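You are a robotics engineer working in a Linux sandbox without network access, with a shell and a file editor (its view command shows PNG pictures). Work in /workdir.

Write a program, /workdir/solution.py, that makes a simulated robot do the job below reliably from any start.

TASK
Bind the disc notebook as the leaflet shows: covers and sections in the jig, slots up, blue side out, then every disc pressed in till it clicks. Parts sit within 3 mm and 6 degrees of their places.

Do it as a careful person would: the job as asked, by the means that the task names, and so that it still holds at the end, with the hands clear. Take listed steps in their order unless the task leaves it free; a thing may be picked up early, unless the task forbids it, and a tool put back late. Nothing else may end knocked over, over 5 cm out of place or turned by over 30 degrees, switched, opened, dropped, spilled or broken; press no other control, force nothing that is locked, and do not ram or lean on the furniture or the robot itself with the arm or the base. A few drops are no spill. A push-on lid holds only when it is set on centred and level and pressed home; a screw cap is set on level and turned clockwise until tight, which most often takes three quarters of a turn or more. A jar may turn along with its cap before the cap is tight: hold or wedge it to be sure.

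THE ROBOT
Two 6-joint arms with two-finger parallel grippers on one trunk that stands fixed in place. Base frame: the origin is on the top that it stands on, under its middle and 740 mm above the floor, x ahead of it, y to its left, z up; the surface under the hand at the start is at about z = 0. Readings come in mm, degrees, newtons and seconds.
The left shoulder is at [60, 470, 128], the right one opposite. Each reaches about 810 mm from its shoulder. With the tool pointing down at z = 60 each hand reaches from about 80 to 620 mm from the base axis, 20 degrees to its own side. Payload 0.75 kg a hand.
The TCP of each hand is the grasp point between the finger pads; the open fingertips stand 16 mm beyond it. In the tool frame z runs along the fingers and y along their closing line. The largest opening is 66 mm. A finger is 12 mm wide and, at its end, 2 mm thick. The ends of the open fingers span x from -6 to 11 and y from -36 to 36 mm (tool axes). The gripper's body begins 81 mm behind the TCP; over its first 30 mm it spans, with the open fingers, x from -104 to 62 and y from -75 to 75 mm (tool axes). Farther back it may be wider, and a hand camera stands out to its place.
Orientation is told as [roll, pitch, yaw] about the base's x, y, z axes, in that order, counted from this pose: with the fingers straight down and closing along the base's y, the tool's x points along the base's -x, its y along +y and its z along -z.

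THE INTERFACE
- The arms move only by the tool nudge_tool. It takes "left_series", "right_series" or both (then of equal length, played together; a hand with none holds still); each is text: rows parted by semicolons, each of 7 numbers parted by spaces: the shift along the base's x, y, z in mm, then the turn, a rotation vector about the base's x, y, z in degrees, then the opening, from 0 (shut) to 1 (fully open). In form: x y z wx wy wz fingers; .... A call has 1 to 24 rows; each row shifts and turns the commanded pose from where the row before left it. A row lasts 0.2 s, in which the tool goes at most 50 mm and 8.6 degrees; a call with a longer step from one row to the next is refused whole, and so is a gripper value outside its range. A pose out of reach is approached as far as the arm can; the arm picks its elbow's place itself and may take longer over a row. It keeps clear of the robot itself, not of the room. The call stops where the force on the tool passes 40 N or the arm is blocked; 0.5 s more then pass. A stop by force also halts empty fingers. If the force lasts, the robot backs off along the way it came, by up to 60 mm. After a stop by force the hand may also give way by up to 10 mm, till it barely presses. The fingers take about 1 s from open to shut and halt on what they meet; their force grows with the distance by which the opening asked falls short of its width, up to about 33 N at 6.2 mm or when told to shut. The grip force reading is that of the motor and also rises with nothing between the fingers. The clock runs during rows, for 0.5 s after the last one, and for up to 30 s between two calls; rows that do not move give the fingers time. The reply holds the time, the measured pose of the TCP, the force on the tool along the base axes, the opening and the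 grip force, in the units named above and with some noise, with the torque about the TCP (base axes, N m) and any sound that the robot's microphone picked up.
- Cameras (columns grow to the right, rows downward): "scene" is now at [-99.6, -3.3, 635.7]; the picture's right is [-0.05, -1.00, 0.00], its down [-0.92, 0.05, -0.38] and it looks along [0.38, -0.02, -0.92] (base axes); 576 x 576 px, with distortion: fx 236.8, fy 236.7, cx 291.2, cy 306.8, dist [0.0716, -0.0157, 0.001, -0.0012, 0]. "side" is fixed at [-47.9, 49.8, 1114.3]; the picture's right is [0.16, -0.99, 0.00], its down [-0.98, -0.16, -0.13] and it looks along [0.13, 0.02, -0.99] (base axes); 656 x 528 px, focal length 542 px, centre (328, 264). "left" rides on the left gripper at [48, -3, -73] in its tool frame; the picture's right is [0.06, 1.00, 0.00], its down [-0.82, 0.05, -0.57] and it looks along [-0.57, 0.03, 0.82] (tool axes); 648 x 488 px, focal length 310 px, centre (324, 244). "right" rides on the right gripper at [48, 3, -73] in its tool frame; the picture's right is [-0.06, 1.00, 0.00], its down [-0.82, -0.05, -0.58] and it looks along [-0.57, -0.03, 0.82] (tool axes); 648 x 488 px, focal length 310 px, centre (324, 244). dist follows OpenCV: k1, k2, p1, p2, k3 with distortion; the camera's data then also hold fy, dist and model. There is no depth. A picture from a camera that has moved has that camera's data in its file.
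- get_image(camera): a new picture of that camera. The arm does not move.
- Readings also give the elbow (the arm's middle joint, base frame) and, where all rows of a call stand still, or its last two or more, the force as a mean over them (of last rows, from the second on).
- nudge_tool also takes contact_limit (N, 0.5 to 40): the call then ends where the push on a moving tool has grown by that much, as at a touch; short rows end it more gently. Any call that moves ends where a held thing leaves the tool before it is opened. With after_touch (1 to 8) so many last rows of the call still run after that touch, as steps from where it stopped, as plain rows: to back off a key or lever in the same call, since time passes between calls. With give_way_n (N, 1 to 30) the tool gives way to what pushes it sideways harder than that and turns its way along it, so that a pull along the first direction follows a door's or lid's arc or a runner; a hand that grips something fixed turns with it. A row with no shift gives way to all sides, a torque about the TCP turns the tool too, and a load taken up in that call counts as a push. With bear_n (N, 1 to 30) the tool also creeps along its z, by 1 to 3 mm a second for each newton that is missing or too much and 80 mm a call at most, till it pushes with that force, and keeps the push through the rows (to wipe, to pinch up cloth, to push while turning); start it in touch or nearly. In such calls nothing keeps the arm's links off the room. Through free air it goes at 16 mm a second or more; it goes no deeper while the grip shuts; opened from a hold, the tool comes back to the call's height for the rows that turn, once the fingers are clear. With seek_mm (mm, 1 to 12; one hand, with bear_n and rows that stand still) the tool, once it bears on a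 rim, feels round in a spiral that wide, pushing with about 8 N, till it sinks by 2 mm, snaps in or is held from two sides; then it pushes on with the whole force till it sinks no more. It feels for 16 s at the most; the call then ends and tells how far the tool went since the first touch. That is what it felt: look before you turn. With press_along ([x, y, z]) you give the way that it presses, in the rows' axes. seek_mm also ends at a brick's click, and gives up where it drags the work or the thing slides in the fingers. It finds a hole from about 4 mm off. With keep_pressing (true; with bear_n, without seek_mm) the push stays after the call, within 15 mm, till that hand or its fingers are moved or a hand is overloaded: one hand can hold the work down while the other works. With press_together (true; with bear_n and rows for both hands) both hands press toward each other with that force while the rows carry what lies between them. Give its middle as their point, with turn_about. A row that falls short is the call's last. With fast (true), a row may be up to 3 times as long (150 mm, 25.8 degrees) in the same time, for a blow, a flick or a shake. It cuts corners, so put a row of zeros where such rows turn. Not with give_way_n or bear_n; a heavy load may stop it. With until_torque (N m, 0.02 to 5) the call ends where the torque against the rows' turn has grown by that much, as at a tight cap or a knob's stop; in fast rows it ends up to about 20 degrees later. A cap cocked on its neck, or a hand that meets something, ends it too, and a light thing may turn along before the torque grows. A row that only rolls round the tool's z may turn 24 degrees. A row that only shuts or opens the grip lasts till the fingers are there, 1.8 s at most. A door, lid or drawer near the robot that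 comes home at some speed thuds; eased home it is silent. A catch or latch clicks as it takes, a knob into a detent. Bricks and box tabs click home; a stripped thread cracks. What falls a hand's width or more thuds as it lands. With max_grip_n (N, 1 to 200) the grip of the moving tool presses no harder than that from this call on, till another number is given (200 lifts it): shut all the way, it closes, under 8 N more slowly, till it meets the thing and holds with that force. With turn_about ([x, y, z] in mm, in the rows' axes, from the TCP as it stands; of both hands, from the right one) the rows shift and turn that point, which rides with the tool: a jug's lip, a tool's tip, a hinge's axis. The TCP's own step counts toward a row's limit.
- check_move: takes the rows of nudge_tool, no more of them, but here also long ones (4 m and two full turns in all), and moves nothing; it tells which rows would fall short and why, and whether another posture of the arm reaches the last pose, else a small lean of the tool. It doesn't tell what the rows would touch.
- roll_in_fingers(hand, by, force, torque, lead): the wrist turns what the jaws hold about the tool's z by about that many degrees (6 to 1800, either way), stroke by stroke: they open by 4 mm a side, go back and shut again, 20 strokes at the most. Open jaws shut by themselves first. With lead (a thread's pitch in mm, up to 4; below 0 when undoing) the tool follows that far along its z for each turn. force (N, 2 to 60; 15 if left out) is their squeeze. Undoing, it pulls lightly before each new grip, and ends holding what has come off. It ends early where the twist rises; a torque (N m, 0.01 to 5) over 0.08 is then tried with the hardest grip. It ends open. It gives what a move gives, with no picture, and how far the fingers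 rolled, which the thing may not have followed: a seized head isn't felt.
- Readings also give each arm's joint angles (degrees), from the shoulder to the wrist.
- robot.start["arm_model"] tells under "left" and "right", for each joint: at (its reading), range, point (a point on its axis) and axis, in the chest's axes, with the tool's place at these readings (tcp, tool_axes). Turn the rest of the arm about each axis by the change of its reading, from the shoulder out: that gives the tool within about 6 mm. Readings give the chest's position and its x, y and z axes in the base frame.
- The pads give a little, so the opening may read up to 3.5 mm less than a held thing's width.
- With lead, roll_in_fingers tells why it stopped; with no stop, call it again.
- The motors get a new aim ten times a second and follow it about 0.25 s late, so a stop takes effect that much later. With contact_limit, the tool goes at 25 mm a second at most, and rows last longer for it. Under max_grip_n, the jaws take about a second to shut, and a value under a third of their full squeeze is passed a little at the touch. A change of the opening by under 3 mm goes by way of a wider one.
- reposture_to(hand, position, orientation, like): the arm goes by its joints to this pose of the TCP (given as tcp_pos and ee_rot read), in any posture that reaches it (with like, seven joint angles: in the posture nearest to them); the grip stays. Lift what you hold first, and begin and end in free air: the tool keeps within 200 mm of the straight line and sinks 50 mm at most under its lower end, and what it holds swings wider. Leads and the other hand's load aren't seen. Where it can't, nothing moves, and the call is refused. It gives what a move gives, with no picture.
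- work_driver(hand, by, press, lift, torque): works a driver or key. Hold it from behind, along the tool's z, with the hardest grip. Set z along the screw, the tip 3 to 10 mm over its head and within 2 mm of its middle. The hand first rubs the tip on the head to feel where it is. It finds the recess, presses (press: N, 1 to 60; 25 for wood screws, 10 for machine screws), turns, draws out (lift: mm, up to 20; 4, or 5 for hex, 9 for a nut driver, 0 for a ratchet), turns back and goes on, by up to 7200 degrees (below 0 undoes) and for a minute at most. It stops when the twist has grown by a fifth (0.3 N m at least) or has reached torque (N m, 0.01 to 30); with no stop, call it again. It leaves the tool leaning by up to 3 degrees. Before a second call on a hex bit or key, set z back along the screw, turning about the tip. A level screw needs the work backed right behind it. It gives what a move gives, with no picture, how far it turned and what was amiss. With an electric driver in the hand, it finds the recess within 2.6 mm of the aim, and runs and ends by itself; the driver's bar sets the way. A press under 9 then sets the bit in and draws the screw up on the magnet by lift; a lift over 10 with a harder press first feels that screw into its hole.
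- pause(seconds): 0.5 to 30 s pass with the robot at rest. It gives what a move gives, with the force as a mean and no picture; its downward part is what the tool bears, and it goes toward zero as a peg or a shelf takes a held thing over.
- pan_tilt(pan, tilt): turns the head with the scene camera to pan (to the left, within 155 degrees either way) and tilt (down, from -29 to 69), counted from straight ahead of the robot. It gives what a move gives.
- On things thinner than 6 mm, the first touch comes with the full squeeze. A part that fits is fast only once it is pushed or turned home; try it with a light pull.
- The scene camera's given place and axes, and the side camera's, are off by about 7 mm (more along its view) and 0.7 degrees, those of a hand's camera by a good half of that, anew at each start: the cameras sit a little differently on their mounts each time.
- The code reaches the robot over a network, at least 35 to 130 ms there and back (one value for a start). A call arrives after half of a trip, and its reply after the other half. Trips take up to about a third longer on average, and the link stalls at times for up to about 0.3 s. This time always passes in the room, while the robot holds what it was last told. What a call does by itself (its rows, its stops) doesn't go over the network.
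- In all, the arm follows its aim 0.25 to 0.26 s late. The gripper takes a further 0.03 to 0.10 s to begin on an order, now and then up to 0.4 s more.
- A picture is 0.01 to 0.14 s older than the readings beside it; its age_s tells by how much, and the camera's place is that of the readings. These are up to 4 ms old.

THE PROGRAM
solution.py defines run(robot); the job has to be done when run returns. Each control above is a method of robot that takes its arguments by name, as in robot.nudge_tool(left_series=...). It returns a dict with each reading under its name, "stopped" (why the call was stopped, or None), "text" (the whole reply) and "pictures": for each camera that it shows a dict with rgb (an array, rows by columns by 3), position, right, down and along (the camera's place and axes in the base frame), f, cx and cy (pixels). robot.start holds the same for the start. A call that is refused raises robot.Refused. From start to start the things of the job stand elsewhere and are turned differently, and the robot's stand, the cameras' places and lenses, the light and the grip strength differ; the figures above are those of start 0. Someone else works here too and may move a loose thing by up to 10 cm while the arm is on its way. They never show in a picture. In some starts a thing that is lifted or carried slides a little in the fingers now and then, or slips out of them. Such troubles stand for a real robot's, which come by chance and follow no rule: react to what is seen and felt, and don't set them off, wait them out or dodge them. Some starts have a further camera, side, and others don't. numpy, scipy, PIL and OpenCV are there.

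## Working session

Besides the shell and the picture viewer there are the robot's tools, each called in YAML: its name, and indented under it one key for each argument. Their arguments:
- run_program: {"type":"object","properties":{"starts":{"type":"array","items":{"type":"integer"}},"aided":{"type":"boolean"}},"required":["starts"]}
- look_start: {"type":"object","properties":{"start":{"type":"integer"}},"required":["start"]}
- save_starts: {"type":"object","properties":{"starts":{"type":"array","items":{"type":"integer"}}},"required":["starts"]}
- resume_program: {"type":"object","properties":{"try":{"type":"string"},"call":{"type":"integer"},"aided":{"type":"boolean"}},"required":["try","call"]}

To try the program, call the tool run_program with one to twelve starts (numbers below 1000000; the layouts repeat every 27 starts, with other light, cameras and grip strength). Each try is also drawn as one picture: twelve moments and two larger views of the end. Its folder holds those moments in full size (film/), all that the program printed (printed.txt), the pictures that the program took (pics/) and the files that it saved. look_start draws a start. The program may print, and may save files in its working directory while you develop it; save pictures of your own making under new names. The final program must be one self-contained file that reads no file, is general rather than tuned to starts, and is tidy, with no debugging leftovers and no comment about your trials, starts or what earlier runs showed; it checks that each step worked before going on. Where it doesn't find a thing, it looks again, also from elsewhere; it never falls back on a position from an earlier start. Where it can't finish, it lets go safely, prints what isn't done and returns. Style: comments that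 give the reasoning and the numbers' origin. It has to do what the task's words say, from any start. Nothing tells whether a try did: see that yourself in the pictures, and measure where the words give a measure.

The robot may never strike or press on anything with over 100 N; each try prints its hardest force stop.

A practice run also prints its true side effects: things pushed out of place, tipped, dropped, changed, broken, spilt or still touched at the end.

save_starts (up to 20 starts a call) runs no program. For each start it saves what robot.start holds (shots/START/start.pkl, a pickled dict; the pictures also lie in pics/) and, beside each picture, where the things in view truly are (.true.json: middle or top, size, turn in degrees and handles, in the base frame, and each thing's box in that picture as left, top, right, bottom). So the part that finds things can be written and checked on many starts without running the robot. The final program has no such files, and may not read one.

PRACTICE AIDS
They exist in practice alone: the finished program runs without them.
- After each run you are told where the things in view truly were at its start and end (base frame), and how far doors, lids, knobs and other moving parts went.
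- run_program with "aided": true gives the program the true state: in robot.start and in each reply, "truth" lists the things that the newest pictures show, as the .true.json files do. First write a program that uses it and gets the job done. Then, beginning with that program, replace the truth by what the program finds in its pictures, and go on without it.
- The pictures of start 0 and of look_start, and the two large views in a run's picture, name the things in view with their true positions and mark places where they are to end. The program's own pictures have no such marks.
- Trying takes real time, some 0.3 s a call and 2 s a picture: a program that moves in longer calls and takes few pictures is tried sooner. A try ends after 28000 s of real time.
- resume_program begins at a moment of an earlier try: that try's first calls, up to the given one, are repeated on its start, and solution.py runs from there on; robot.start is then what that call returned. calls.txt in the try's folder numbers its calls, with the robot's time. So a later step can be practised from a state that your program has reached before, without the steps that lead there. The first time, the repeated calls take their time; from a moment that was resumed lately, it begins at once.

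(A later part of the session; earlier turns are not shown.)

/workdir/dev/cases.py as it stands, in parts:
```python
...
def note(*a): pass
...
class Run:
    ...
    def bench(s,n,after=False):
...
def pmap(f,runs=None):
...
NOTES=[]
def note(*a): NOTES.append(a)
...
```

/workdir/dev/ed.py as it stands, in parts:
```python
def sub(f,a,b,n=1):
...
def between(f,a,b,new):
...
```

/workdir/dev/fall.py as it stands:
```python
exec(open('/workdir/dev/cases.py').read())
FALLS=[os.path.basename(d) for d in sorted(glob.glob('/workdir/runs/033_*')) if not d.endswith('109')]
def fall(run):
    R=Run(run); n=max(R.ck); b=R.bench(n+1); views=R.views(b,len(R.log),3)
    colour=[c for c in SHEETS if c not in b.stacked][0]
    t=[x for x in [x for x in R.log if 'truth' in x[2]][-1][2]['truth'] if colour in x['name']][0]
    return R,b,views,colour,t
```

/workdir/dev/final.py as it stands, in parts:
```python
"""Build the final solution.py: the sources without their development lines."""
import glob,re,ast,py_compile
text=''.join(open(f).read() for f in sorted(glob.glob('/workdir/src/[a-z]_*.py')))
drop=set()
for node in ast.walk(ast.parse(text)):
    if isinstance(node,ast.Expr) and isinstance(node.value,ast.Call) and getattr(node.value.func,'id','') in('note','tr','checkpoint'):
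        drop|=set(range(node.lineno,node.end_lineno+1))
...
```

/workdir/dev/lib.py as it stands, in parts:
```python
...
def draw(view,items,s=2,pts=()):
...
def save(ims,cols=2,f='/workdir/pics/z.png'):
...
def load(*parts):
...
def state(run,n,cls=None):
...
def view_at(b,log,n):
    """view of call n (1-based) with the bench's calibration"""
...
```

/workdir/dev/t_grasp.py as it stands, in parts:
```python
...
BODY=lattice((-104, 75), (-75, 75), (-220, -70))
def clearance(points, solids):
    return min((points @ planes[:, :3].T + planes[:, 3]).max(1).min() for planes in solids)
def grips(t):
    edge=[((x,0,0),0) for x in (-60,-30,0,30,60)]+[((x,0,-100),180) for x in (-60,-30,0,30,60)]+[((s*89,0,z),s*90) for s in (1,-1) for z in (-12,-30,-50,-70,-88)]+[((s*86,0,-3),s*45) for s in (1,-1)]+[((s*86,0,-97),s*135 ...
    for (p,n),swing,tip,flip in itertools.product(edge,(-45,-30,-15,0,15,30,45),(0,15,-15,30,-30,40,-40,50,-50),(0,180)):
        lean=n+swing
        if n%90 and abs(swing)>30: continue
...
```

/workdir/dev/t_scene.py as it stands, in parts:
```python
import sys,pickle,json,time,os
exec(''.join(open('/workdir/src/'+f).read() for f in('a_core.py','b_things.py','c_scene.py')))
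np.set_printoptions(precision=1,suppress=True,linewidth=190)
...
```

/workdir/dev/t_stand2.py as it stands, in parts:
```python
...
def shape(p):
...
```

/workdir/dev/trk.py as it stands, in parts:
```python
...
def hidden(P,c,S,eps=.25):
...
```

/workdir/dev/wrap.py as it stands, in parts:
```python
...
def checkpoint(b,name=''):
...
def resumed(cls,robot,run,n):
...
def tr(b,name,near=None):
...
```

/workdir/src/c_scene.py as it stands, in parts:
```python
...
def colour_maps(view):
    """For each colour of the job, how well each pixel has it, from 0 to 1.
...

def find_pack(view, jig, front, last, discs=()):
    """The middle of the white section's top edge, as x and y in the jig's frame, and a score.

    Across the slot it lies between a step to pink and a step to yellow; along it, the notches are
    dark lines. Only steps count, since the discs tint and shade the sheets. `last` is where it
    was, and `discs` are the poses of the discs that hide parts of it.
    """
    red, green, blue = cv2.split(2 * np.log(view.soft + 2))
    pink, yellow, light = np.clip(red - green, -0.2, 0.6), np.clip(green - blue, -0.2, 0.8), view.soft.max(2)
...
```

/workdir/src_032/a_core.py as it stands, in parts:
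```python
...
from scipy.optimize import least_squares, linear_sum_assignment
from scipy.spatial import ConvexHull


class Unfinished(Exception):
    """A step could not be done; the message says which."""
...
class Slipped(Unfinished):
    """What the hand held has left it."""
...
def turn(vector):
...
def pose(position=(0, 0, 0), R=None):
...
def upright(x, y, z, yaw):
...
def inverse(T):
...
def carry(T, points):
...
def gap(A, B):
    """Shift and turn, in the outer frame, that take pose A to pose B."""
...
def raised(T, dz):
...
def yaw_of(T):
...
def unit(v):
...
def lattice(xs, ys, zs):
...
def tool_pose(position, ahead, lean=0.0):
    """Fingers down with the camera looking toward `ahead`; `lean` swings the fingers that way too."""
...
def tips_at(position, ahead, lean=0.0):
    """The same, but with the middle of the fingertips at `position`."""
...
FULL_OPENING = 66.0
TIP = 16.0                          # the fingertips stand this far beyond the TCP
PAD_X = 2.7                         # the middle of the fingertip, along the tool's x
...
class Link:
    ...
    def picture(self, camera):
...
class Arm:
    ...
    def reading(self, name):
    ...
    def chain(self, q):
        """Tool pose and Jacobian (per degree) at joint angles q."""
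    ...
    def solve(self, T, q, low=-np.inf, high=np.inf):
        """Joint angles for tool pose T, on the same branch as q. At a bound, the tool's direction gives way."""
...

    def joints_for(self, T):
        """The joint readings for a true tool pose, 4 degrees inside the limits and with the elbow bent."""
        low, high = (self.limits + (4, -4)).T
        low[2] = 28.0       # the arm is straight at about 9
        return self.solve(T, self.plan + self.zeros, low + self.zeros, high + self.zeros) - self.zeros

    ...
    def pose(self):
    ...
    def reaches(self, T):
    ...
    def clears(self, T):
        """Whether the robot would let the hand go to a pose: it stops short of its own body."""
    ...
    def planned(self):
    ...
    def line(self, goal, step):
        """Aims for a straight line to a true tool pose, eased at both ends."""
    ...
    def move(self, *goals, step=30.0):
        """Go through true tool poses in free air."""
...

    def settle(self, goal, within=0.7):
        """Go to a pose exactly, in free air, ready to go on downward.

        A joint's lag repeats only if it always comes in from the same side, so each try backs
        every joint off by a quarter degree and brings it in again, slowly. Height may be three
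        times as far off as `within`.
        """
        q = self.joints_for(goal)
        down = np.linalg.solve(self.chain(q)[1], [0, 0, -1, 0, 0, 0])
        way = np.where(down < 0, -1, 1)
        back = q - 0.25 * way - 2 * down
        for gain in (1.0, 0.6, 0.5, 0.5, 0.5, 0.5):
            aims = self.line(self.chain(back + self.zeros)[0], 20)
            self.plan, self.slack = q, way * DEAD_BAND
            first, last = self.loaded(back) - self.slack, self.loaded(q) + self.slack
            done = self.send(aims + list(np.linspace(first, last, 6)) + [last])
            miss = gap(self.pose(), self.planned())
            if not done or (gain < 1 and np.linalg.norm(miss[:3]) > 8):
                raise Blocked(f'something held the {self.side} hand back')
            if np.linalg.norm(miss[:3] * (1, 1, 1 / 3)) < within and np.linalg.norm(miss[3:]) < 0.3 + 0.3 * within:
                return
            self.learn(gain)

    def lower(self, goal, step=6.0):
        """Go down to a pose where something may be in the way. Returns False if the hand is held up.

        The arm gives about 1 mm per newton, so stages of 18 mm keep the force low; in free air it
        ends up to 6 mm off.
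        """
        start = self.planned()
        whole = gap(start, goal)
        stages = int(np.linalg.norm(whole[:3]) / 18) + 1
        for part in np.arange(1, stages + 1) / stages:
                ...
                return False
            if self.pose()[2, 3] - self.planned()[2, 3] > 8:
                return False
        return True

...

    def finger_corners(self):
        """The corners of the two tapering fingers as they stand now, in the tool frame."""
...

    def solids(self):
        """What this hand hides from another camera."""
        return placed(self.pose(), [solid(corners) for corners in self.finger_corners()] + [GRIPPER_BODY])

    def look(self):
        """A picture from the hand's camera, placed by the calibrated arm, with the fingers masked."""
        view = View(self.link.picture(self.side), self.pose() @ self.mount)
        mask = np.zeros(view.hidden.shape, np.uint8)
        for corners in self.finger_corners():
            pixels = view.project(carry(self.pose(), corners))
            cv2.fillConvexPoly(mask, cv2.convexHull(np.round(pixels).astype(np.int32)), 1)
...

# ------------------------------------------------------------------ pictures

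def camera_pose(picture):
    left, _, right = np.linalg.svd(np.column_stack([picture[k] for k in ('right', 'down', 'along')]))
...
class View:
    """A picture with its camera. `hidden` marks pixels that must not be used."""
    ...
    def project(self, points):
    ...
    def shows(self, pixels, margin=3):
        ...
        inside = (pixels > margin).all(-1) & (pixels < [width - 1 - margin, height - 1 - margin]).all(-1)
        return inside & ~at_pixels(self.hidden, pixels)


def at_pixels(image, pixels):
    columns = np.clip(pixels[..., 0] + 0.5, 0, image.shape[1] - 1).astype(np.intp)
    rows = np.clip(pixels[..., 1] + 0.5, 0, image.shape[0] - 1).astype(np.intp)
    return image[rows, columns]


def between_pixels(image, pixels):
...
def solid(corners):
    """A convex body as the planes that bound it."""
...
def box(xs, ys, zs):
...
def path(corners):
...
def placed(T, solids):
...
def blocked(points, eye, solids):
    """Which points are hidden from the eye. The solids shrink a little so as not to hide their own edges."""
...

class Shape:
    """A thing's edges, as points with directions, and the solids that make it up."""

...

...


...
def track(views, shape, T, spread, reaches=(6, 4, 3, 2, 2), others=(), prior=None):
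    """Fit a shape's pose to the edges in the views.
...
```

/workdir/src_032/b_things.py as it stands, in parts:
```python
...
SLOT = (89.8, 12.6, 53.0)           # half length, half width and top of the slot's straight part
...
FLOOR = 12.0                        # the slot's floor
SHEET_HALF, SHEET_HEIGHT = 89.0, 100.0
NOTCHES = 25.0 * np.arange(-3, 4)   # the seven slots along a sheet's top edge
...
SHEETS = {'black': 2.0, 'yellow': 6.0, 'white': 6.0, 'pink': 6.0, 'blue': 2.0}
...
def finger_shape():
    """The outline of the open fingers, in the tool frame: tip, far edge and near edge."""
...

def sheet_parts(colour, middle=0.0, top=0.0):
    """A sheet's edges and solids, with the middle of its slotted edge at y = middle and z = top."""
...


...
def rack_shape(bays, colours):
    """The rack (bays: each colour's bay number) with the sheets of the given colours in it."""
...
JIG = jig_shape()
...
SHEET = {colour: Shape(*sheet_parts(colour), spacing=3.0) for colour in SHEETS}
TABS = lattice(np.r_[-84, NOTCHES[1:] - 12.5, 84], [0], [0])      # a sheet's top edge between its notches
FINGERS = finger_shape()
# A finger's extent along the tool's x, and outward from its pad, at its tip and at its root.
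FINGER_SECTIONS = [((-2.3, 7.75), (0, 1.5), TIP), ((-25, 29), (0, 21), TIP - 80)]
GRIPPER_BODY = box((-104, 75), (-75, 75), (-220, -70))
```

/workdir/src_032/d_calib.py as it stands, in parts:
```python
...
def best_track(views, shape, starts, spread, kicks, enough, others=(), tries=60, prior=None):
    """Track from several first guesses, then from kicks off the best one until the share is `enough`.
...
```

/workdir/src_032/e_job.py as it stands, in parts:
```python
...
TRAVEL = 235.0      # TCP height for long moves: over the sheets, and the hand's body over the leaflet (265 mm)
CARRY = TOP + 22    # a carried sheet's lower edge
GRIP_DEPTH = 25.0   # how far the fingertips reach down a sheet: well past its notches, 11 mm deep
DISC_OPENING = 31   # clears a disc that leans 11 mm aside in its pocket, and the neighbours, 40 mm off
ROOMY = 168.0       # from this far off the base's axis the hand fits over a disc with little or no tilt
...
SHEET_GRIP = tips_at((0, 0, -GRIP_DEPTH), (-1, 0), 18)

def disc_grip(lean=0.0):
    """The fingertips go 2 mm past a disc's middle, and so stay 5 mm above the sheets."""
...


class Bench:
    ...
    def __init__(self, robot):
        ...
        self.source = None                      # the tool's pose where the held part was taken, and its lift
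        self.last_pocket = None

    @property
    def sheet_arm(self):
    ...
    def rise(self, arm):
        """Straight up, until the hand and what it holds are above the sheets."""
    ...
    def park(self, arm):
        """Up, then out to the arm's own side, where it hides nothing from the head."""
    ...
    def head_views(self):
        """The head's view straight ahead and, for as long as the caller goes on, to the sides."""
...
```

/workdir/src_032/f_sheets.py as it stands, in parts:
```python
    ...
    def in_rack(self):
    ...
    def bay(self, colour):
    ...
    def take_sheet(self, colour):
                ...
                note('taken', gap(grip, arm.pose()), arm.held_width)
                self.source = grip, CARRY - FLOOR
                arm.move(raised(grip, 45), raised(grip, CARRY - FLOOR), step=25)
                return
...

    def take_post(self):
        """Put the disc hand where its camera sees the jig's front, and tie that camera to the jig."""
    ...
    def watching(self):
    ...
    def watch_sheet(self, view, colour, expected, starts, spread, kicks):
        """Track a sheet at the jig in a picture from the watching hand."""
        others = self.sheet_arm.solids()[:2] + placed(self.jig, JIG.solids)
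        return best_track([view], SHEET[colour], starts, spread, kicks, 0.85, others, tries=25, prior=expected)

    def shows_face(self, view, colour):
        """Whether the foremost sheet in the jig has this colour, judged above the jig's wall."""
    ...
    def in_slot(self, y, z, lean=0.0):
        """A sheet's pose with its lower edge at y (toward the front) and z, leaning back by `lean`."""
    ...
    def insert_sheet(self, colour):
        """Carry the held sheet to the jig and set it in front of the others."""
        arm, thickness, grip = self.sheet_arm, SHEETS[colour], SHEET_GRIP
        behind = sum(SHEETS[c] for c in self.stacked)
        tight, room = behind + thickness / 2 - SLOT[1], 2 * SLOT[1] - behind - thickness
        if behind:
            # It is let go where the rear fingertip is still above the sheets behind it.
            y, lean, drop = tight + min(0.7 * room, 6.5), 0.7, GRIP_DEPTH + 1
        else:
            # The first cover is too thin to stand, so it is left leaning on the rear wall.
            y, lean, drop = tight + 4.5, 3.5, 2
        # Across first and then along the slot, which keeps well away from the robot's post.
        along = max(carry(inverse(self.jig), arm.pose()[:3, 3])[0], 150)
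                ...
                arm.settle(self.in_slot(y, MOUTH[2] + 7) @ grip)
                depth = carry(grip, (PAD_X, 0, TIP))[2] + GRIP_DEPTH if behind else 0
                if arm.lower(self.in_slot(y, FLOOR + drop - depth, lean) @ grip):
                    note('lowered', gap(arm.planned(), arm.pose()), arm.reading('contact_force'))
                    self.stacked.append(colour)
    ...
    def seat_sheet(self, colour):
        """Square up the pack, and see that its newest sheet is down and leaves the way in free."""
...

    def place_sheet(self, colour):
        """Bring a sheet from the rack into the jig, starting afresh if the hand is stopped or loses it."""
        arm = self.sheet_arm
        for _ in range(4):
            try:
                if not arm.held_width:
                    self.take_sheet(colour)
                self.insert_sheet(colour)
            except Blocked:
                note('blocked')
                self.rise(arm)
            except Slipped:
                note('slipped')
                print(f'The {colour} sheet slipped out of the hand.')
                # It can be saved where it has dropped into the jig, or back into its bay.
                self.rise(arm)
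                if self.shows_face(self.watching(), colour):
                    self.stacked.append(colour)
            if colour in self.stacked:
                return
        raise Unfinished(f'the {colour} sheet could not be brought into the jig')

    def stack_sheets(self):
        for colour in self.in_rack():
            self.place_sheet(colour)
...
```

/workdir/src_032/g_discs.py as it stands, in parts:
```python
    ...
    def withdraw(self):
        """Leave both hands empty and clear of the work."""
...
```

```bash
cd /workdir && python3 - <<'E'
exec(open('dev/ed.py').read())
# ---- core
sub('a_core.py',"from scipy.spatial import ConvexHull\n","from scipy.spatial import ConvexHull\nfrom scipy.spatial.transform import Rotation\n")
sub('a_core.py','''    def joints_for(self, T):
        """The joint readings for a true tool pose, 4 degrees inside the limits and with the elbow bent."""
''','''    def joints_for(self, T, near=None):
        """The joint readings for a true tool pose, 4 degrees inside the limits and with the elbow bent.

        The posture is the one nearest to the readings `near`, by default the present one.
        """
        near = self.plan if near is None else near
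''')
sub('a_core.py',"self.solve(T, self.plan + self.zeros, low","self.solve(T, near + self.zeros, low")
sub('a_core.py','''    def settle(self, goal, within=0.7):''','''    def swing(self, goal, near):
        """Go to a pose by the joints, into the posture nearest to `near`; a long turn then stays in their range."""
        stations = np.linspace(self.plan, self.joints_for(goal, near), 5)[1:]
        self.move(*(self.chain(q + self.zeros)[0] for q in stations))

    def settle(self, goal, within=0.7):''')
sub('a_core.py',"            if self.pose()[2, 3] - self.planned()[2, 3] > 8:","            if gap(self.pose(), self.planned())[:3] @ unit(whole[:3]) > 8:")
between('a_core.py',"    def finger_corners(self):","\n\n# ------------------------------------------------------------------ pictures",'''    def solids(self):
        """What the fingers hide from another camera."""
        return placed(self.pose(), [solid(corners) for corners in finger_corners(self.reading('opening'))])

    def look(self):
        """A picture from the hand's camera, placed by the calibrated arm, with the fingers masked."""
        view = View(self.link.picture(self.side), self.pose() @ self.mount)
        view.hidden = view.covered_by(carry(self.pose(), finger_corners(self.reading('opening'))))
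        return view
''')
sub('a_core.py','''        return inside & ~at_pixels(self.hidden, pixels)
''','''        return inside & ~at_pixels(self.hidden, pixels)

    def covered_by(self, bodies):
        """Mask of the pixels on and just around convex bodies, each given by its corners."""
        mask = np.zeros(self.hidden.shape, np.uint8)
        for corners in bodies:
            cv2.fillConvexPoly(mask, cv2.convexHull(np.round(self.project(corners)).astype(np.int32)), 1)
        return cv2.dilate(mask, np.ones((9, 9))) > 0
''')
sub('a_core.py','''class Shape:''','''def clearance(points, solids):
    """How far, at least, the points stay outside the solids."""
    return min((points @ planes[:, :3].T + planes[:, 3]).max(1).min() for planes in solids)


class Shape:''')
sub('b_things.py','''def sheet_parts(''','''def finger_corners(opening):
    """The corners of the two tapering fingers, in the tool frame."""
    # A finger's extent along the tool's x, and outward from its pad, at its tip and at its root.
    sections = [((-2.3, 7.75), (0, 1.5), TIP), ((-25, 29), (0, 21), TIP - 80)]
    return np.array([[(x, s * (opening / 2 + y), z) for xs, ys, z in sections for x in xs for y in ys]
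                     for s in (1, -1)])


def sheet_parts(''')
between('b_things.py',"# A finger's extent along the tool's x, and outward from its pad, at its tip and at its root.\nFINGER_S",None,
"GRIPPER_BODY = lattice((-104, 75), (-75, 75), (-220, -70))       # its corners, with the camera\n")
sub('f_sheets.py',"self.sheet_arm.solids()[:2]","self.sheet_arm.solids()")
# ---- finder
sub('c_scene.py','''def find_pack(''','''def fallen_sheet_candidates(views, colour, frame, standing):
    """Distinct poses of a sheet that lies anyhow near a frame's origin, likeliest first.

    The sheet has its colour within its outline and not around it. Pixels on the `standing` sheets
    (given by their corners) say nothing either way. It has not spun round, so its x is still about
    the frame's, but either long edge may be the slotted one.
    """
    along, across, gains = np.linspace(-82, 82, 9), np.linspace(-43, 43, 5), []
    inside = lattice(along, [0], across)
    points = np.r_[inside, lattice(along, [0], (-57, 57)), lattice((-96, 96), [0], across)]
    weights = np.r_[np.full(len(inside), 1.0), np.full(len(points) - len(inside), -1.0)]
    for view in views:
        maps = colour_maps(view)
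        # The blue cover is white inside; deep shade on wood is as dark as the black one, but not as dull.
        image = {'blue': maps['blue'] + maps['white'], 'black': maps['black'] * maps['dull']}.get(colour, maps[colour])
        gain = (image - 0.4) * ~(view.hidden | view.covered_by(standing))
        gains.append(cv2.GaussianBlur(np.pad(gain[2:-2, 2:-2], 2), (0, 0), 2))

    def poses(x):
        return carry(frame, x[:, :3]), frame[:3, :3] @ Rotation.from_euler('xyz', x[:, 3:], degrees=True).as_matrix()

    def score(x):
        middles, turns = poses(x)
        places = middles[:, None] + points @ turns.transpose(0, 2, 1)
        total = 4 * np.minimum(places[:, :len(inside), 2].min(1), 0)        # nothing is under the table
        for view, gain in zip(views, gains):
            facing = np.abs((unit(view.T[:3, 3] - middles) * turns[:, :, 1]).sum(1))
            total += np.sqrt(facing) * (at_pixels(gain, view.project(places)) @ weights)
        return total

    # Random places and turns; the best one in each cell of a coarse grid then climbs in shrinking steps.
    random = np.random.default_rng(0)
    x = random.uniform((-240, -200, 0, -90, -50, -50), (200, 200, 120, 90, 50, 50), (30000, 6))
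    x = x[np.argsort(-score(x))]
    x = x[np.sort(np.unique(x[:, [0, 1, 3]] // 65, axis=0, return_index=True)[1])[:60]]
    for size in np.geomspace(20, 1.5, 30):
        steps = size * random.normal(size=(len(x), 40, 6)) * (random.random((len(x), 40, 6)) < 0.6)
        trials = np.concatenate([x[:, None], x[:, None] + steps], 1)
        x = trials[np.arange(len(x)), score(trials.reshape(-1, 6)).reshape(len(x), -1).argmax(1)]
    x = x[np.argsort(-score(x))]
    x = x[[k for k in range(len(x)) if (np.abs(x[:k] - x[k]).max(1) > 10).all()]]
    return [pose(middle, R) @ pose((0, 0, SHEET_HEIGHT / 2)) for middle, R in zip(*poses(x))]


def notch_contrast(views, T, hidden_by):
    """How much the places of a sheet's notches stand out from its face, beyond what places between them do."""
    spots, slides = lattice(NOTCHES, [0], (-3, -6, -9)), lattice(np.arange(-2, 2.1, 0.5), [0], [0])
    total = count = 0
    for view in views:
        seen = view.shows(view.project(carry(T, spots)), 8) & ~blocked(carry(T, spots), view.T[:3, 3], hidden_by)
        if seen.any():
            before, notch, after, tab, beyond = (
                between_pixels(view.soft, view.project(carry(T, spots[seen] + slides[:, None] + (x, 0, 0))))
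                for x in 6.25 * np.arange(-1, 4))
            contrast = (np.linalg.norm(notch - (before + after) / 2, axis=2)
                        - np.linalg.norm(tab - (after + beyond) / 2, axis=2))
            total, count = total + np.clip(contrast, -2, 2).sum(1).max(), count + seen.sum()
    return (total + 3) / (count + 10)       # an edge out of sight is likelier than one seen to be plain


def find_pack(''')
# ---- job
sub('e_job.py',"""def disc_grip(""",'''def edge_grips():
    """Other grips by which a sheet can be set into the jig: on its slotted edge and on the top of one end."""
    places = [(x, 0, 0) for x in (-60, -30, 0, 30, 60, 75)] + [(SHEET_HALF, 0, z) for z in (-2, -14, -26, -38)]
    for place, lean in itertools.product(places, range(-15, 61, 15)):
        grip = tips_at(place, (-1, 0), lean) @ pose((0, 0, BITE))
        x, _, z = carry(grip, (PAD_X, 0, TIP))
        if z < -13 and abs(x) < SHEET_HALF - (13 if place[2] else 6):
            yield grip


def disc_grip(''')
sub('e_job.py',"""DISC_OPENING = 31 ""","""BITE = 22.0         # how far they reach over the edge of a fallen sheet
TURNING = 325.0     # TCP height at which a sheet held by a corner can be turned any way above the others
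DISC_OPENING = 31 """)
sub('e_job.py',"""        self.last_pocket = None
""","""        self.hold = SHEET_GRIP                  # the tool's pose on the held sheet
        self.last_pocket = None
""")
sub('f_sheets.py',"self.source = grip, CARRY - FLOOR\n","self.source, self.hold = (grip, CARRY - FLOOR), SHEET_GRIP\n")
sub('f_sheets.py',"arm, thickness, grip = self.sheet_arm, SHEETS[colour], SHEET_GRIP","arm, thickness, grip = self.sheet_arm, SHEETS[colour], self.hold")
between('f_sheets.py',"        if behind:\n            # It is let go","        # Across first","""        # The first cover is too thin to stand, so it is left leaning on the rear wall.
        y, lean = (tight + min(0.7 * room, 6.5), 0.7) if behind else (tight + 4.5, 3.5)
""")
between('f_sheets.py',"                depth = carry(grip","                    note('lowered'","""                z = release_height(grip) if behind or self.hold is not SHEET_GRIP else FLOOR + 2
                if arm.lower(self.in_slot(y, z, lean) @ grip):
""")
sub('e_job.py',"""def disc_grip(""",'''def release_height(grip):
    """The height of a sheet's lower edge at which the rear fingertip is just above the sheets behind it."""
    return FLOOR - 0.5 - carry(grip, finger_corners(0))[..., 2].min()


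def disc_grip(''')
between('f_sheets.py',"    def place_sheet(self, colour):","    def stack_sheets",'''    def place_sheet(self, colour):
        """Bring a sheet from the rack into the jig, starting afresh if the hand is stopped or loses it."""
        arm, lost = self.sheet_arm, False
        for _ in range(6):
            try:
                if not arm.held_width:
                    (self.recover_sheet if lost else self.take_sheet)(colour)
                if arm.held_width:
                    self.insert_sheet(colour)
            except Blocked:
                note('blocked')
                self.rise(arm)
            except Slipped:
                note('slipped')
                print(f'The {colour} sheet slipped out of the hand.')
                lost = True
                self.rise(arm)
                if self.shows_face(self.watching(), colour):        # it has dropped into the jig
                    self.stacked.append(colour)
            if colour in self.stacked:
                return
        raise Unfinished(f'the {colour} sheet could not be brought into the jig')

''')
open('src/f_t_fallen.py','w').write('''
    # -------------------------------------------------------- a fallen sheet

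    def standing(self, colour):
        """The other sheets, in the rack and in the jig, each as its pose and shape."""
        backs = np.cumsum([0] + [SHEETS[c] for c in self.stacked]) - SLOT[1] + 1
        return ([(self.bay(c), SHEET[c]) for c in self.in_rack() if c != colour]
                + [(self.in_slot(y + SHEETS[c] / 2, FLOOR), SHEET[c]) for c, y in zip(self.stacked, backs)])

    def surroundings(self, colour):
        """All that stands around a fallen sheet, as points on its edges and as solids."""
        things = self.standing(colour) + [(self.rack, rack_shape(self.bays, [])), (self.jig, JIG)]
        return (np.concatenate([carry(T, shape.points) for T, shape in things]),
                [planes for T, shape in things for planes in placed(T, shape.solids)])

    def find_fallen(self, colour):
        """A lost sheet's pose, from the head and from above the place where the hand now is; or None."""
        arm, views = self.sheet_arm, []
        frame = upright(*(self.rack[:2, 3] + arm.planned()[:2, 3]) / 2, 0, yaw_of(self.rack))
        for each in self.arms.values():
            self.park(each)
        wide = next(self.head_views())
        arm.opening = FULL_OPENING
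        for x, y in ((70, -75), (70, 0), (70, 75), (-50, 75), (-50, 0), (-50, -75)):
            goal = frame @ tool_pose((x, y, TRAVEL + 20), (-1, 0))
            if arm.clears(goal):
                arm.move(goal)
                views.append(arm.look())
        # The fall may have jolted the rack.
        rack = track(views, rack_shape(self.bays, [c for c in self.in_rack() if c != colour]), self.rack,
                     (6, 6, 0.7, 0.3, 0.3, 3), (8, 6, 4, 3, 2, 2))
        note('jolt', gap(self.rack, rack.T), rack.share)
        if rack.share > 0.55:
            self.rack = upright(*rack.T[:2, 3], 0, yaw_of(rack.T))
        _, solids = self.surroundings(colour)
        starts = fallen_sheet_candidates(views + [wide], colour, frame,
                                         [carry(T, shape.points) for T, shape in self.standing(colour)])
        fits = [best_track(views, SHEET[colour], [T], [10] * 6, (3, 3, 3, 3, 2, 2), 0.8, solids, tries=8)
                for T in starts[:6]]
        # Edges also fit where the colour does not, so the later candidates have to fit better.
        fit = fits[np.argmax([fit.share - 0.02 * rank for rank, fit in enumerate(fits)])]
        over = fit.T @ pose((0, 0, -SHEET_HEIGHT), turn((180, 0, 0)))
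        sheet = max(fit.T, over, key=lambda T: notch_contrast(views, T, solids))
        note('fallen', carry(sheet, (0, 0, -50)), sheet[:3, 2], np.array([f.share for f in fits]),
             np.array([notch_contrast(views, T, solids) for T in (fit.T, over)]))
        tr(self, colour)
        return sheet if fit.share > 0.55 else None

    def plan_pick_up(self, colour, sheet):
        """The best way to a fallen sheet: the grip on it, the tool's pose for taking that, and the opening.

        The hand may meet the sheet askew, since the closing fingers turn it into line. It must fit
        in there, on its way there, and at the jig with that grip.
        """
        arm, (points, solids) = self.sheet_arm, self.surroundings(colour)
        # The table, and the leaflet, which leans back from 90 mm or more behind the jig's middle.
        solids += placed(self.jig, [box((-900, 900), (-900, 900), (-100, 0)),
                                    solid([(x, self.outward * y, z) for x in (-330, 330)
                                           for y, z in ((90, 0), (275, 265), (300, 0))])])

        def free(T, opening):
            hand = [finger_corners(opening).reshape(-1, 3), GRIPPER_BODY]
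            return min(clearance(carry(T, np.concatenate(hand)), solids),
                       clearance(carry(inverse(T), points), [solid(corners) for corners in hand]))

        options, middle = [], pose((PAD_X, 0, TIP - BITE / 2))
        # Only the blue cover's two faces differ, so any other sheet may go in turned end for end.
        for grip, spin, skew in itertools.product(edge_grips(), (0,) if colour == 'blue' else (0, 180),
                                                  range(-50, 51, 10)):
            entry = sheet @ upright(0, 0, 0, spin) @ grip @ middle @ pose(R=turn((skew, 0, 0))) @ inverse(middle)
            opening = SHEETS[colour] + 14 + 0.5 * abs(skew)
            room = free(entry, opening) if entry[2, 2] < -0.3 else 0       # no flatter than 18 degrees
            if room > 3:
                cost = ((skew / 25) ** 2 + 15 / min(room, 12) + 3 * entry[2, 2] + spin / 180
                        + np.linalg.norm(grip[:3, 3] - SHEET_GRIP[:3, 3]) / 60)
                options.append((cost, grip, entry, opening))
        note('options', len(options))
        for cost, grip, entry, opening in sorted(options, key=lambda option: option[0]):
            before, release = entry @ pose((0, 0, -45)), self.in_slot(0, release_height(grip)) @ grip
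            if (all(free(raised(before, rise), opening) > 3 for rise in range(0, 101, 20))
                    and free(raised(release, 8), 0) > 3
                    and all(arm.reaches(T) for T in (entry, before, release)) and arm.clears(entry)
                    and arm.clears(before)):
                note('plan', cost, grip[:3, 3], grip[:3, 2], 'entry', entry[:3, 3], entry[:3, 2], opening,
                     free(entry, opening), arm.joints_for(entry))
                return grip, entry, opening
        raise Unfinished(f'the {colour} sheet has fallen where the hand cannot take it')

    def pick_up(self, colour, sheet):
        """Take a fallen sheet by an edge and turn it upright, high above the rest. The hand may end empty."""
        arm, usual = self.sheet_arm, self.sheet_arm.plan
        grip, entry, arm.opening = self.plan_pick_up(colour, sheet)
        before, back = entry @ pose((0, 0, -45)), arm.joints_for(entry)

        def high(T):
            return raised(T, TURNING - T[2, 3])

        arm.move(high(arm.planned()))
        arm.swing(high(before), back)
        arm.move(raised(before, 60))
        if arm.lower(before, 10):
            arm.settle(before, 1.5)
            # The calibration holds less well for a tipped hand, so its own camera has the last word.
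            fit = track([arm.look()], SHEET[colour], sheet, (3, 3, 3, 1, 1, 1), (12, 8, 6, 4, 3, 2),
                        self.surroundings(colour)[1])
            note('last look', gap(sheet, fit.T), fit.share)
            if fit.share > 0.5:
                entry = fit.T @ inverse(sheet) @ entry
            if arm.lower(entry) and arm.grip(0) > 0.6:
                note('taken', gap(entry, arm.pose()), arm.reading('opening'))
                tr(self, colour)
                arm.held_width = min(arm.reading('opening'), SHEETS[colour] / 2)
                self.source, self.hold = (self.bay(colour) @ grip, CARRY - FLOOR), grip
        if not arm.held_width:
            note('missed', gap(entry, arm.pose()), arm.reading('opening'))
            arm.grip(arm.opening or 20)
            arm.move(before, step=10)
        arm.move(raised(arm.planned(), 40), step=8)
        arm.move(high(arm.planned()), step=20)
        # The turn is made out in front of the arm, away from the robot's post.
        place = (260, 0.5 * arm.points[0, 1], TURNING)
        arm.move(pose(place, arm.planned()[:3, :3]), step=25)
        arm.swing(pose(place, (self.jig @ grip)[:3, :3]), usual)

    def recover_sheet(self, colour):
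        """Take a lost sheet up again, from its bay if it has dropped back in, or else from where it lies."""
        sheet = self.find_fallen(colour)
        if sheet is None or np.abs(gap(np.eye(4), inverse(self.bay(colour)) @ sheet))[1:].max() < 8:
            self.take_post()
            self.take_sheet(colour)
        else:
            self.pick_up(colour, sheet)
            self.take_post()
''')
E
cat > dev/m7.py <<'E'
def main(robot):
    run,n=CASE
    b=resumed(Bench,robot,run,n); b.hold=SHEET_GRIP
    colour=b.in_rack()[0]; take=b.take_sheet
    def first(c): b.take_sheet=take; raise Slipped('test')
    b.take_sheet=first
    try:
        b.place_sheet(colour); checkpoint(b,'in'); b.seat_sheet(colour); print('seated')
    finally: b.withdraw()
E
cat > dev/mkr.sh <<'E'
#!/bin/bash
# usage: mkr.sh  -> one build that picks the resumed case by the robot's time
cd /workdir; dev/mk.sh dev/m7.py
E
chmod +x dev/mkr.sh
python3 - <<'E'
import re
s=open('/workdir/dev/m7.py').read()
s=s.replace("    run,n=CASE\n","""    import glob
    def miss(state): return abs(state[2]['time_s']-robot.start['time_s'])+np.abs(np.subtract(state[2]['left_tcp_pos'],robot.start['left_tcp_pos'])).sum()
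    _,run,n=min((miss(st),os.path.basename(d),n) for d in glob.glob('/workdir/runs/0*') if os.path.basename(d)[:3] in DROPS for n,st in pickle.load(open(d+'/check.pkl','rb')).items())
    print('resumed',run,n,_)
""")
open('/workdir/dev/m7.py','w').write("DROPS=('033',)\n"+s)
E
dev/mk.sh dev/m7.py; python3 dev/unused.py
```

```text
unused def final_run
unused import builtins
undefined set()
unused local first {'c'}
```

resume_program:
  try: "033_start110"
  call: 104
  aided: true

```text
start 110: the program ran to its end; ended at 284 s after 79 calls; force stops 0; side effects: none; picture: runs/034_start110/film.png
truly, at the start (base frame, mm): black back cover middle [101.0, 256.0, 62.0], turned -75.0 degrees; yellow leaf section middle [146.0, 268.0, 62.0], turned -75.0 degrees; white leaf section middle [233.0, 291.0, 62.0], turned -75.0 degrees; pink leaf section middle [59.0, 245.0, 62.0], turned -75.0 degrees; blue front cover middle [191.0, 280.0, 62.0], turned -75.0 degrees; binding disc middle [65.0, -226.0, 32.0], turned -96.0 degrees; binding disc middle [61.0, -265.0, 32.0], turned -96.0 degrees; binding disc middle [56.0, -305.0, 32.0], turned -96.0 degrees; binding disc middle [52.0, -345.0, 32.0], turned -96.0 degrees; binding disc middle [132.0, -253.0, 32.0], turned -96.0 degrees; binding disc middle [128.0, -293.0, 32.0], turned -96.0 degrees; binding disc middle [123.0, -333.0, 32.0], turned -96.0 degrees; disc notebook leaflet middle [422.0, 38.0, 133.0], turned -93.0 degrees; sheet rack middle [146.0, 268.0, 21.0], turned -75.0 degrees; disc stand middle [92.0, -289.0, 11.0], turned -96.0 degrees; left clip middle [489.0, -403.0, 64.0], turned to -0.0 degrees (shut 0.0, open 100.0)
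truly, at the end (base frame, mm): black back cover middle [167.0, 0.0, 62.0], turned -90.0 degrees; yellow leaf section middle [128.0, 265.0, 61.0], turned -75.0 degrees; white leaf section middle [257.0, 296.0, 62.0], turned -75.0 degrees; pink leaf section middle [81.0, 251.0, 62.0], turned -75.0 degrees; blue front cover middle [214.0, 285.0, 62.0], turned -75.0 degrees; binding disc middle [65.0, -226.0, 32.0], turned -96.0 degrees; binding disc middle [61.0, -265.0, 32.0], turned -96.0 degrees; binding disc middle [56.0, -305.0, 32.0], turned -96.0 degrees; binding disc middle [52.0, -345.0, 32.0], turned -96.0 degrees; binding disc middle [132.0, -253.0, 32.0], turned -96.0 degrees; binding disc middle [128.0, -293.0, 32.0], turned -96.0 degrees; binding disc middle [123.0, -333.0, 32.0], turned -96.0 degrees; left clip middle [489.0, -403.0, 64.0], turned to -0.0 degrees (shut 0.0, open 100.0); box lid middle [510.0, -500.0, 78.0], turned -78.0 degrees; sheet rack middle [170.0, 274.0, 21.0], turned -75.0 degrees; clip box middle [510.0, -500.0, 38.0], turned -78.0 degrees
truly, parts that move: left clip turns from 0 (shut) to 100 (open) degrees: -0 at the start, -0 to -0 on the way, -0 at the end
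resumed 033_start110 104 0.30000000000001137
The yellow sheet slipped out of the hand.
Traceback (most recent call last):
  File "solution.py", line 1511, in place_sheet
    (self.recover_sheet if lost else self.take_sheet)(colour)
    ~~~~~~~~~~~~~~~~~~~~~~~~~~~~~~~~~~~~~~~~~~~~~~~~~^^^^^^^^
  File "solution.py", line 1667, in recover_sheet
    self.pick_up(colour, sheet)
    ~~~~~~~~~~~~^^^^^^^^^^^^^^^
  File "solution.py", line 1627, in pick_up
    grip, entry, arm.opening = self.plan_pick_up(colour, sheet)
                               ~~~~~~~~~~~~~~~~~^^^^^^^^^^^^^^^
  File "solution.py", line 1622, in plan_pick_up
    raise Unfinished(f'the {colour} sheet has fallen where the hand cannot take it')
<run_path>.Unfinished: the yellow sheet has fallen where the hand cannot take it
```

```bash
cd /workdir && cat runs/034_start110/notes.txt | cut -c1-330 | head -60; ls runs/034_start110
```

```text
[104] slipped
[128] jolt [-0.03  0.69 -0.30  0.00  0.07 -0.19] 0.42
[128] fallen [102.63 261.66  60.48] [-0.90 -0.23  0.37] [0.91 0.91 0.90 0.91 0.91 0.90] [0.01 1.79]
[128]    truth yellow leaf section [104.0, 259.0, 61.0] -75.0 68 [39.0, 82.0]
[128] options 52
[130] plan 1.02 [-2.70  0.00 -6.00] [ 0.00  0.00 -1.00] entry [ 63.74 248.99  76.94] [ 0.90  0.23 -0.37] 20.0 7.32 [122.13  17.32 126.72 -36.99  96.13  67.44]
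[139] last look [0.00 0.00 0.00 0.00 0.00 0.00] 0.0
[143] missed [-1.34 -1.90  1.02 -0.45  0.36 -0.12] 0.0
[151] post [ 0.40 -2.21 -0.06 -0.08  0.11 -0.02] 0.67
[173] jolt [ 2.52  0.23  1.37  0.22 -0.81 -0.29] 0.25
[173] fallen [127.08 267.52  60.68] [-0.90 -0.22  0.39] [0.88 0.88 0.64 0.59 0.40 0.46] [0.07 1.77]
[173]    truth yellow leaf section [128.0, 265.0, 61.0] -75.0 68 [39.0, 83.0]
[173] options 39
Traceback (most recent call last):
  File "solution.py", line 1978, in run
    try: main(r)
         ~~~~^^^
  File "solution.py", line 2001, in main
    b.place_sheet(colour); checkpoint(b,'in'); b.seat_sheet(colour); print('seated')
    ~~~~~~~~~~~~~^^^^^^^^
  File "solution.py", line 1511, in place_sheet
    (self.recover_sheet if lost else self.take_sheet)(colour)
    ~~~~~~~~~~~~~~~~~~~~~~~~~~~~~~~~~~~~~~~~~~~~~~~~~^^^^^^^^
  File "solution.py", line 1667, in recover_sheet
    self.pick_up(colour, sheet)
    ~~~~~~~~~~~~^^^^^^^^^^^^^^^
  File "solution.py", line 1627, in pick_up
    grip, entry, arm.opening = self.plan_pick_up(colour, sheet)
                               ~~~~~~~~~~~~~~~~~^^^^^^^^^^^^^^^
  File "solution.py", line 1622, in plan_pick_up
    raise Unfinished(f'the {colour} sheet has fallen where the hand cannot take it')
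<run_path>.Unfinished: the yellow sheet has fallen where the hand cannot take it
calls.txt
check.pkl
film
film.png
log.pkl
notes.txt
pics
printed.txt
solution.py
```

```bash
cd /workdir && cat > dev/v_rec.py <<'E'
exec(open('/workdir/dev/cases.py').read())
run,base=sys.argv[1],sys.argv[2]
st,log=load(base,run); R=Run(base); n0=pickle.load(open(f'runs/{run}/log.pkl','rb'))[2]; b=R.bench(n0+1)
ns=[int(a) for a in sys.argv[3:]]
for i,(name,k,r) in enumerate(log):
    if i>=min(ns)-6 and i<=max(ns)+5 and 'left_tcp_pos' in r: print(i+1,name,np.array(r['left_tcp_pos']),np.array(r['left_ee_rot']),np.array(r['left_contact_force']),r['left_opening'],np.array(r['left_joint angles']))
save([draw(view_at(b,log,n),[],1) for n in ns],min(3,len(ns)))
E
python3 dev/v_rec.py 034_start110 033_start110 139; ls runs/034_start110/film
```

```text
134 nudge_tool [ 24.30 241.50 138.70] [ 67.40   0.60 -72.60] [-1.50 -0.70  3.80] 19.9 [126.60  12.70   0.00 117.10 -34.80 109.20  60.90]
135 nudge_tool [ 24.20 242.10 123.70] [ 67.70   0.40 -72.40] [-0.40 -0.40  3.10] 19.9 [126.60  14.80   0.00 117.90 -34.30 107.20  62.90]
136 nudge_tool [ 24.30 241.20 109.10] [ 67.70   0.30 -72.40] [-1.00 -1.80  2.60] 19.9 [126.60  16.80   0.00 118.40 -33.90 105.10  64.40]
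137 nudge_tool [ 24.30 241.50  93.20] [ 67.70   0.40 -72.40] [-1.30 -0.70  2.20] 19.9 [126.60  19.00   0.00 119.00 -33.50 102.80  66.00]
138 nudge_tool [ 24.00 241.90  93.90] [ 67.60   0.50 -72.40] [-2.60 -1.30  2.50] 19.9 [126.60  18.90   0.00 118.90 -33.40 102.90  65.90]
140 nudge_tool [ 33.80 243.20  91.10] [ 67.10  -0.30 -73.00] [-8.00 -5.10  0.00] 19.9 [125.80  17.90   0.00 121.10 -34.60 100.80  66.40]
141 nudge_tool [ 46.90 246.60  85.30] [ 67.30  -0.30 -73.10] [-7.30 -5.20  0.60] 19.9 [124.40  17.60   0.00 123.60 -35.70  98.60  66.80]
142 nudge_tool [ 60.90 250.40  78.80] [ 67.20  -0.20 -73.10] [-8.50 -4.30  0.60] 19.9 [122.70  17.10   0.00 126.20 -37.00  96.20  67.30]
143 nudge_tool [ 63.60 250.70  79.00] [ 67.20  -0.30 -72.60] [-2.80 -3.60 -0.40] 0.0 [122.10  17.10   0.00 126.40 -37.10  96.10  67.40]
144 nudge_tool [ 63.70 250.50  78.00] [ 67.00  -0.50 -72.50] [-3.40 -2.60 -1.40] 19.8 [122.10  17.10   0.00 126.40 -37.00  95.80  67.60]
145 nudge_tool [ 22.50 240.30  94.50] [ 67.60   0.00 -72.60] [3.90 3.70 0.60] 19.9 [126.80  19.00   0.00 118.60 -33.60 103.00  66.10]
00_0s.png
01_21s.png
02_40s.png
03_60s.png
04_86s.png
05_104s.png
06_119s.png
07_142s.png
08_172s.png
09_204s.png
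10_245s.png
11_284s.png
```

View /workdir/pics/z.png

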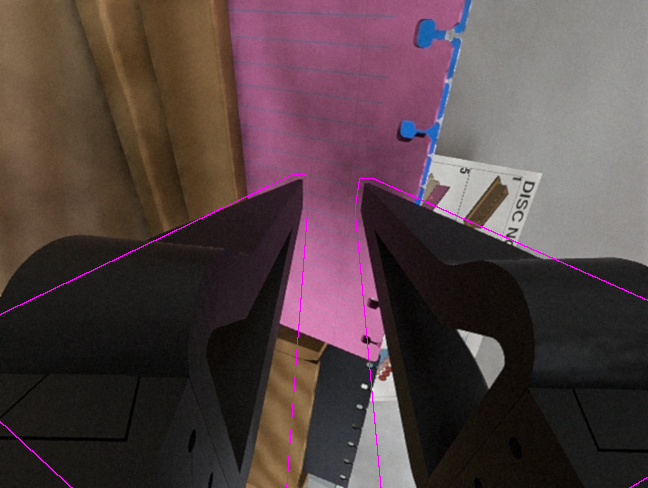

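```bash
cd /workdir && python3 - <<'E'
exec(open('dev/ed.py').read())
f='f_t_fallen.py'
between(f,"    def standing(","    def find_fallen",'''    def standing(self, colour):
        """The other sheets' poses, in the rack and in the jig."""
        middles = np.cumsum([SHEETS[c] for c in self.stacked]) - SLOT[1]
        return {**{c: self.bay(c) for c in self.in_rack() if c != colour},
                **{c: self.in_slot(y - SHEETS[c] / 2 + 1, FLOOR) for c, y in zip(self.stacked, middles)}}

    def surroundings(self, colour):
        """All that stands around a fallen sheet, as points on it and as solids."""
        sheets = self.standing(colour)
        things = [(T, SHEET[c]) for c, T in sheets.items()] + [(self.rack, rack_shape(self.bays, [])), (self.jig, JIG)]
        points = [carry(T, shape.points) for T, shape in things] + [carry(T, FACE) for T in sheets.values()]
        return np.concatenate(points), [planes for T, shape in things for planes in placed(T, shape.solids)]

''')
between(f,"        # The fall may have jolted","        _, solids","")
sub(f,"""frame,
                                         [carry(T, shape.points) for T, shape in self.standing(colour)])""","""frame,
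                                         [carry(T, FACE) for T in self.standing(colour).values()])""")
sub(f,"""        tr(self, colour)
        return sheet if""","""        tr(self, colour)
        # The fall may have jolted the rack.
        rack = best_track(views, rack_shape(self.bays, [c for c in self.in_rack() if c != colour]), [self.rack],
                          (6, 6, 0.7, 0.3, 0.3, 3), (8, 8, 0, 0, 0, 2), 0.6, placed(sheet, SHEET[colour].solids), 20)
        note('jolt', gap(self.rack, rack.T), rack.share)
        if rack.share > 0.48:
            self.rack = upright(*rack.T[:2, 3], 0, yaw_of(rack.T))
        return sheet if""")
sub('b_things.py',"FINGERS = finger_shape()","FACE = lattice(np.linspace(-SHEET_HALF, SHEET_HALF, 20), [0], np.linspace(-SHEET_HEIGHT, 0, 12))\nFINGERS = finger_shape()")
E
cat > dev/t_plan.py <<'E'
exec(open('/workdir/dev/fall.py').read())
P=pickle.load(open('/workdir/dev/fallen.pkl','rb'))
def cl(arm,T):
    pts=carry(T,np.r_[lattice(np.linspace(-104,62,6),np.linspace(-75,75,6),(-81,-111)),lattice((-35,35),(-35,35),(-150,-200)),[(0,0,16)]])
    return ((np.linalg.norm(pts[:,:2]-arm.points[0,:2],axis=1)>75)|(pts[:,2]>200)).all() and (np.linalg.norm(pts[:,:2],axis=1)>45).all()
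def one(run):
    R,b,views,c,t=fall(run); S=P[run]; NOTES.clear(); arm=b.sheet_arm; arm.clears=lambda T:cl(arm,T); t0=time.time()
    try: b.plan_pick_up(c,S)
    except Unfinished as e: pass
    return f'{run} {c} {t["tilt"]} {time.time()-t0:.1f}s '+' '.join(str(np.round(x,1)) if not isinstance(x,str) else x for n in NOTES for x in n)
if __name__=='__main__': list(pmap(one,[f for f in FALLS if '106' not in f]))
E
python3 dev/t_plan.py
```

```text
033_start100 black 43 0.5s options 462 plan -1.6 [-6.20  0.00 -2.30] [-0.70  0.00 -0.70] entry [205.70 117.50 130.80] [-0.00 -0.00 -1.00] 16.0 29.6 [ 66.80   6.50 100.60   3.30  70.50 -22.10]
033_start101 black 61 0.5s options 26 plan 4.7 [ 82.50   0.00 -38.70] [-0.90  0.00 -0.50] entry [109.30 168.20  73.40] [ 0.00  0.70 -0.70] 36.0 7.7 [  83.50   25.00   95.50   -3.90  102.40 -135.20]
033_start102 yellow 90 0.5s options 27
033_start103 pink 31 0.5s options 227 plan 1.4 [70.80  0.00 -5.10] [-0.30  0.00 -1.00] entry [ 73.60 151.20  95.60] [-0.30  0.30 -0.90] 25.0 8.2 [ 79.90  12.50 103.80  11.50  86.40 150.00]
033_start105 pink 32 0.6s options 11
033_start107 yellow 23 0.7s options 410 plan -0.5 [-34.20   0.00  -5.10] [-0.30  0.00 -1.00] entry [204.50 104.80 146.30] [-0.00 -0.60 -0.80] 20.0 23.8 [ 59.00  -8.10 123.50  31.30  38.00 -51.50]
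033_start108 pink 116 0.1s options 0
033_start110 yellow 68 0.5s options 17
033_start111 yellow 66 0.5s options 37 plan 2.2 [-64.20   0.00  -5.10] [-0.30  0.00 -1.00] entry [166.50  74.70  61.90] [ 0.30  0.20 -0.90] 40.0 12.1 [ 85.30  23.60  92.50 -22.40  77.60   6.30]
033_start112 blue 38 0.3s options 171 plan -0.7 [24.70  0.00 -3.80] [-0.50  0.00 -0.90] entry [249.50 192.10  91.40] [-0.10 -0.50 -0.80] 21.0 15.3 [ 39.70  -5.40 130.40  40.30  48.40 -32.20]
```

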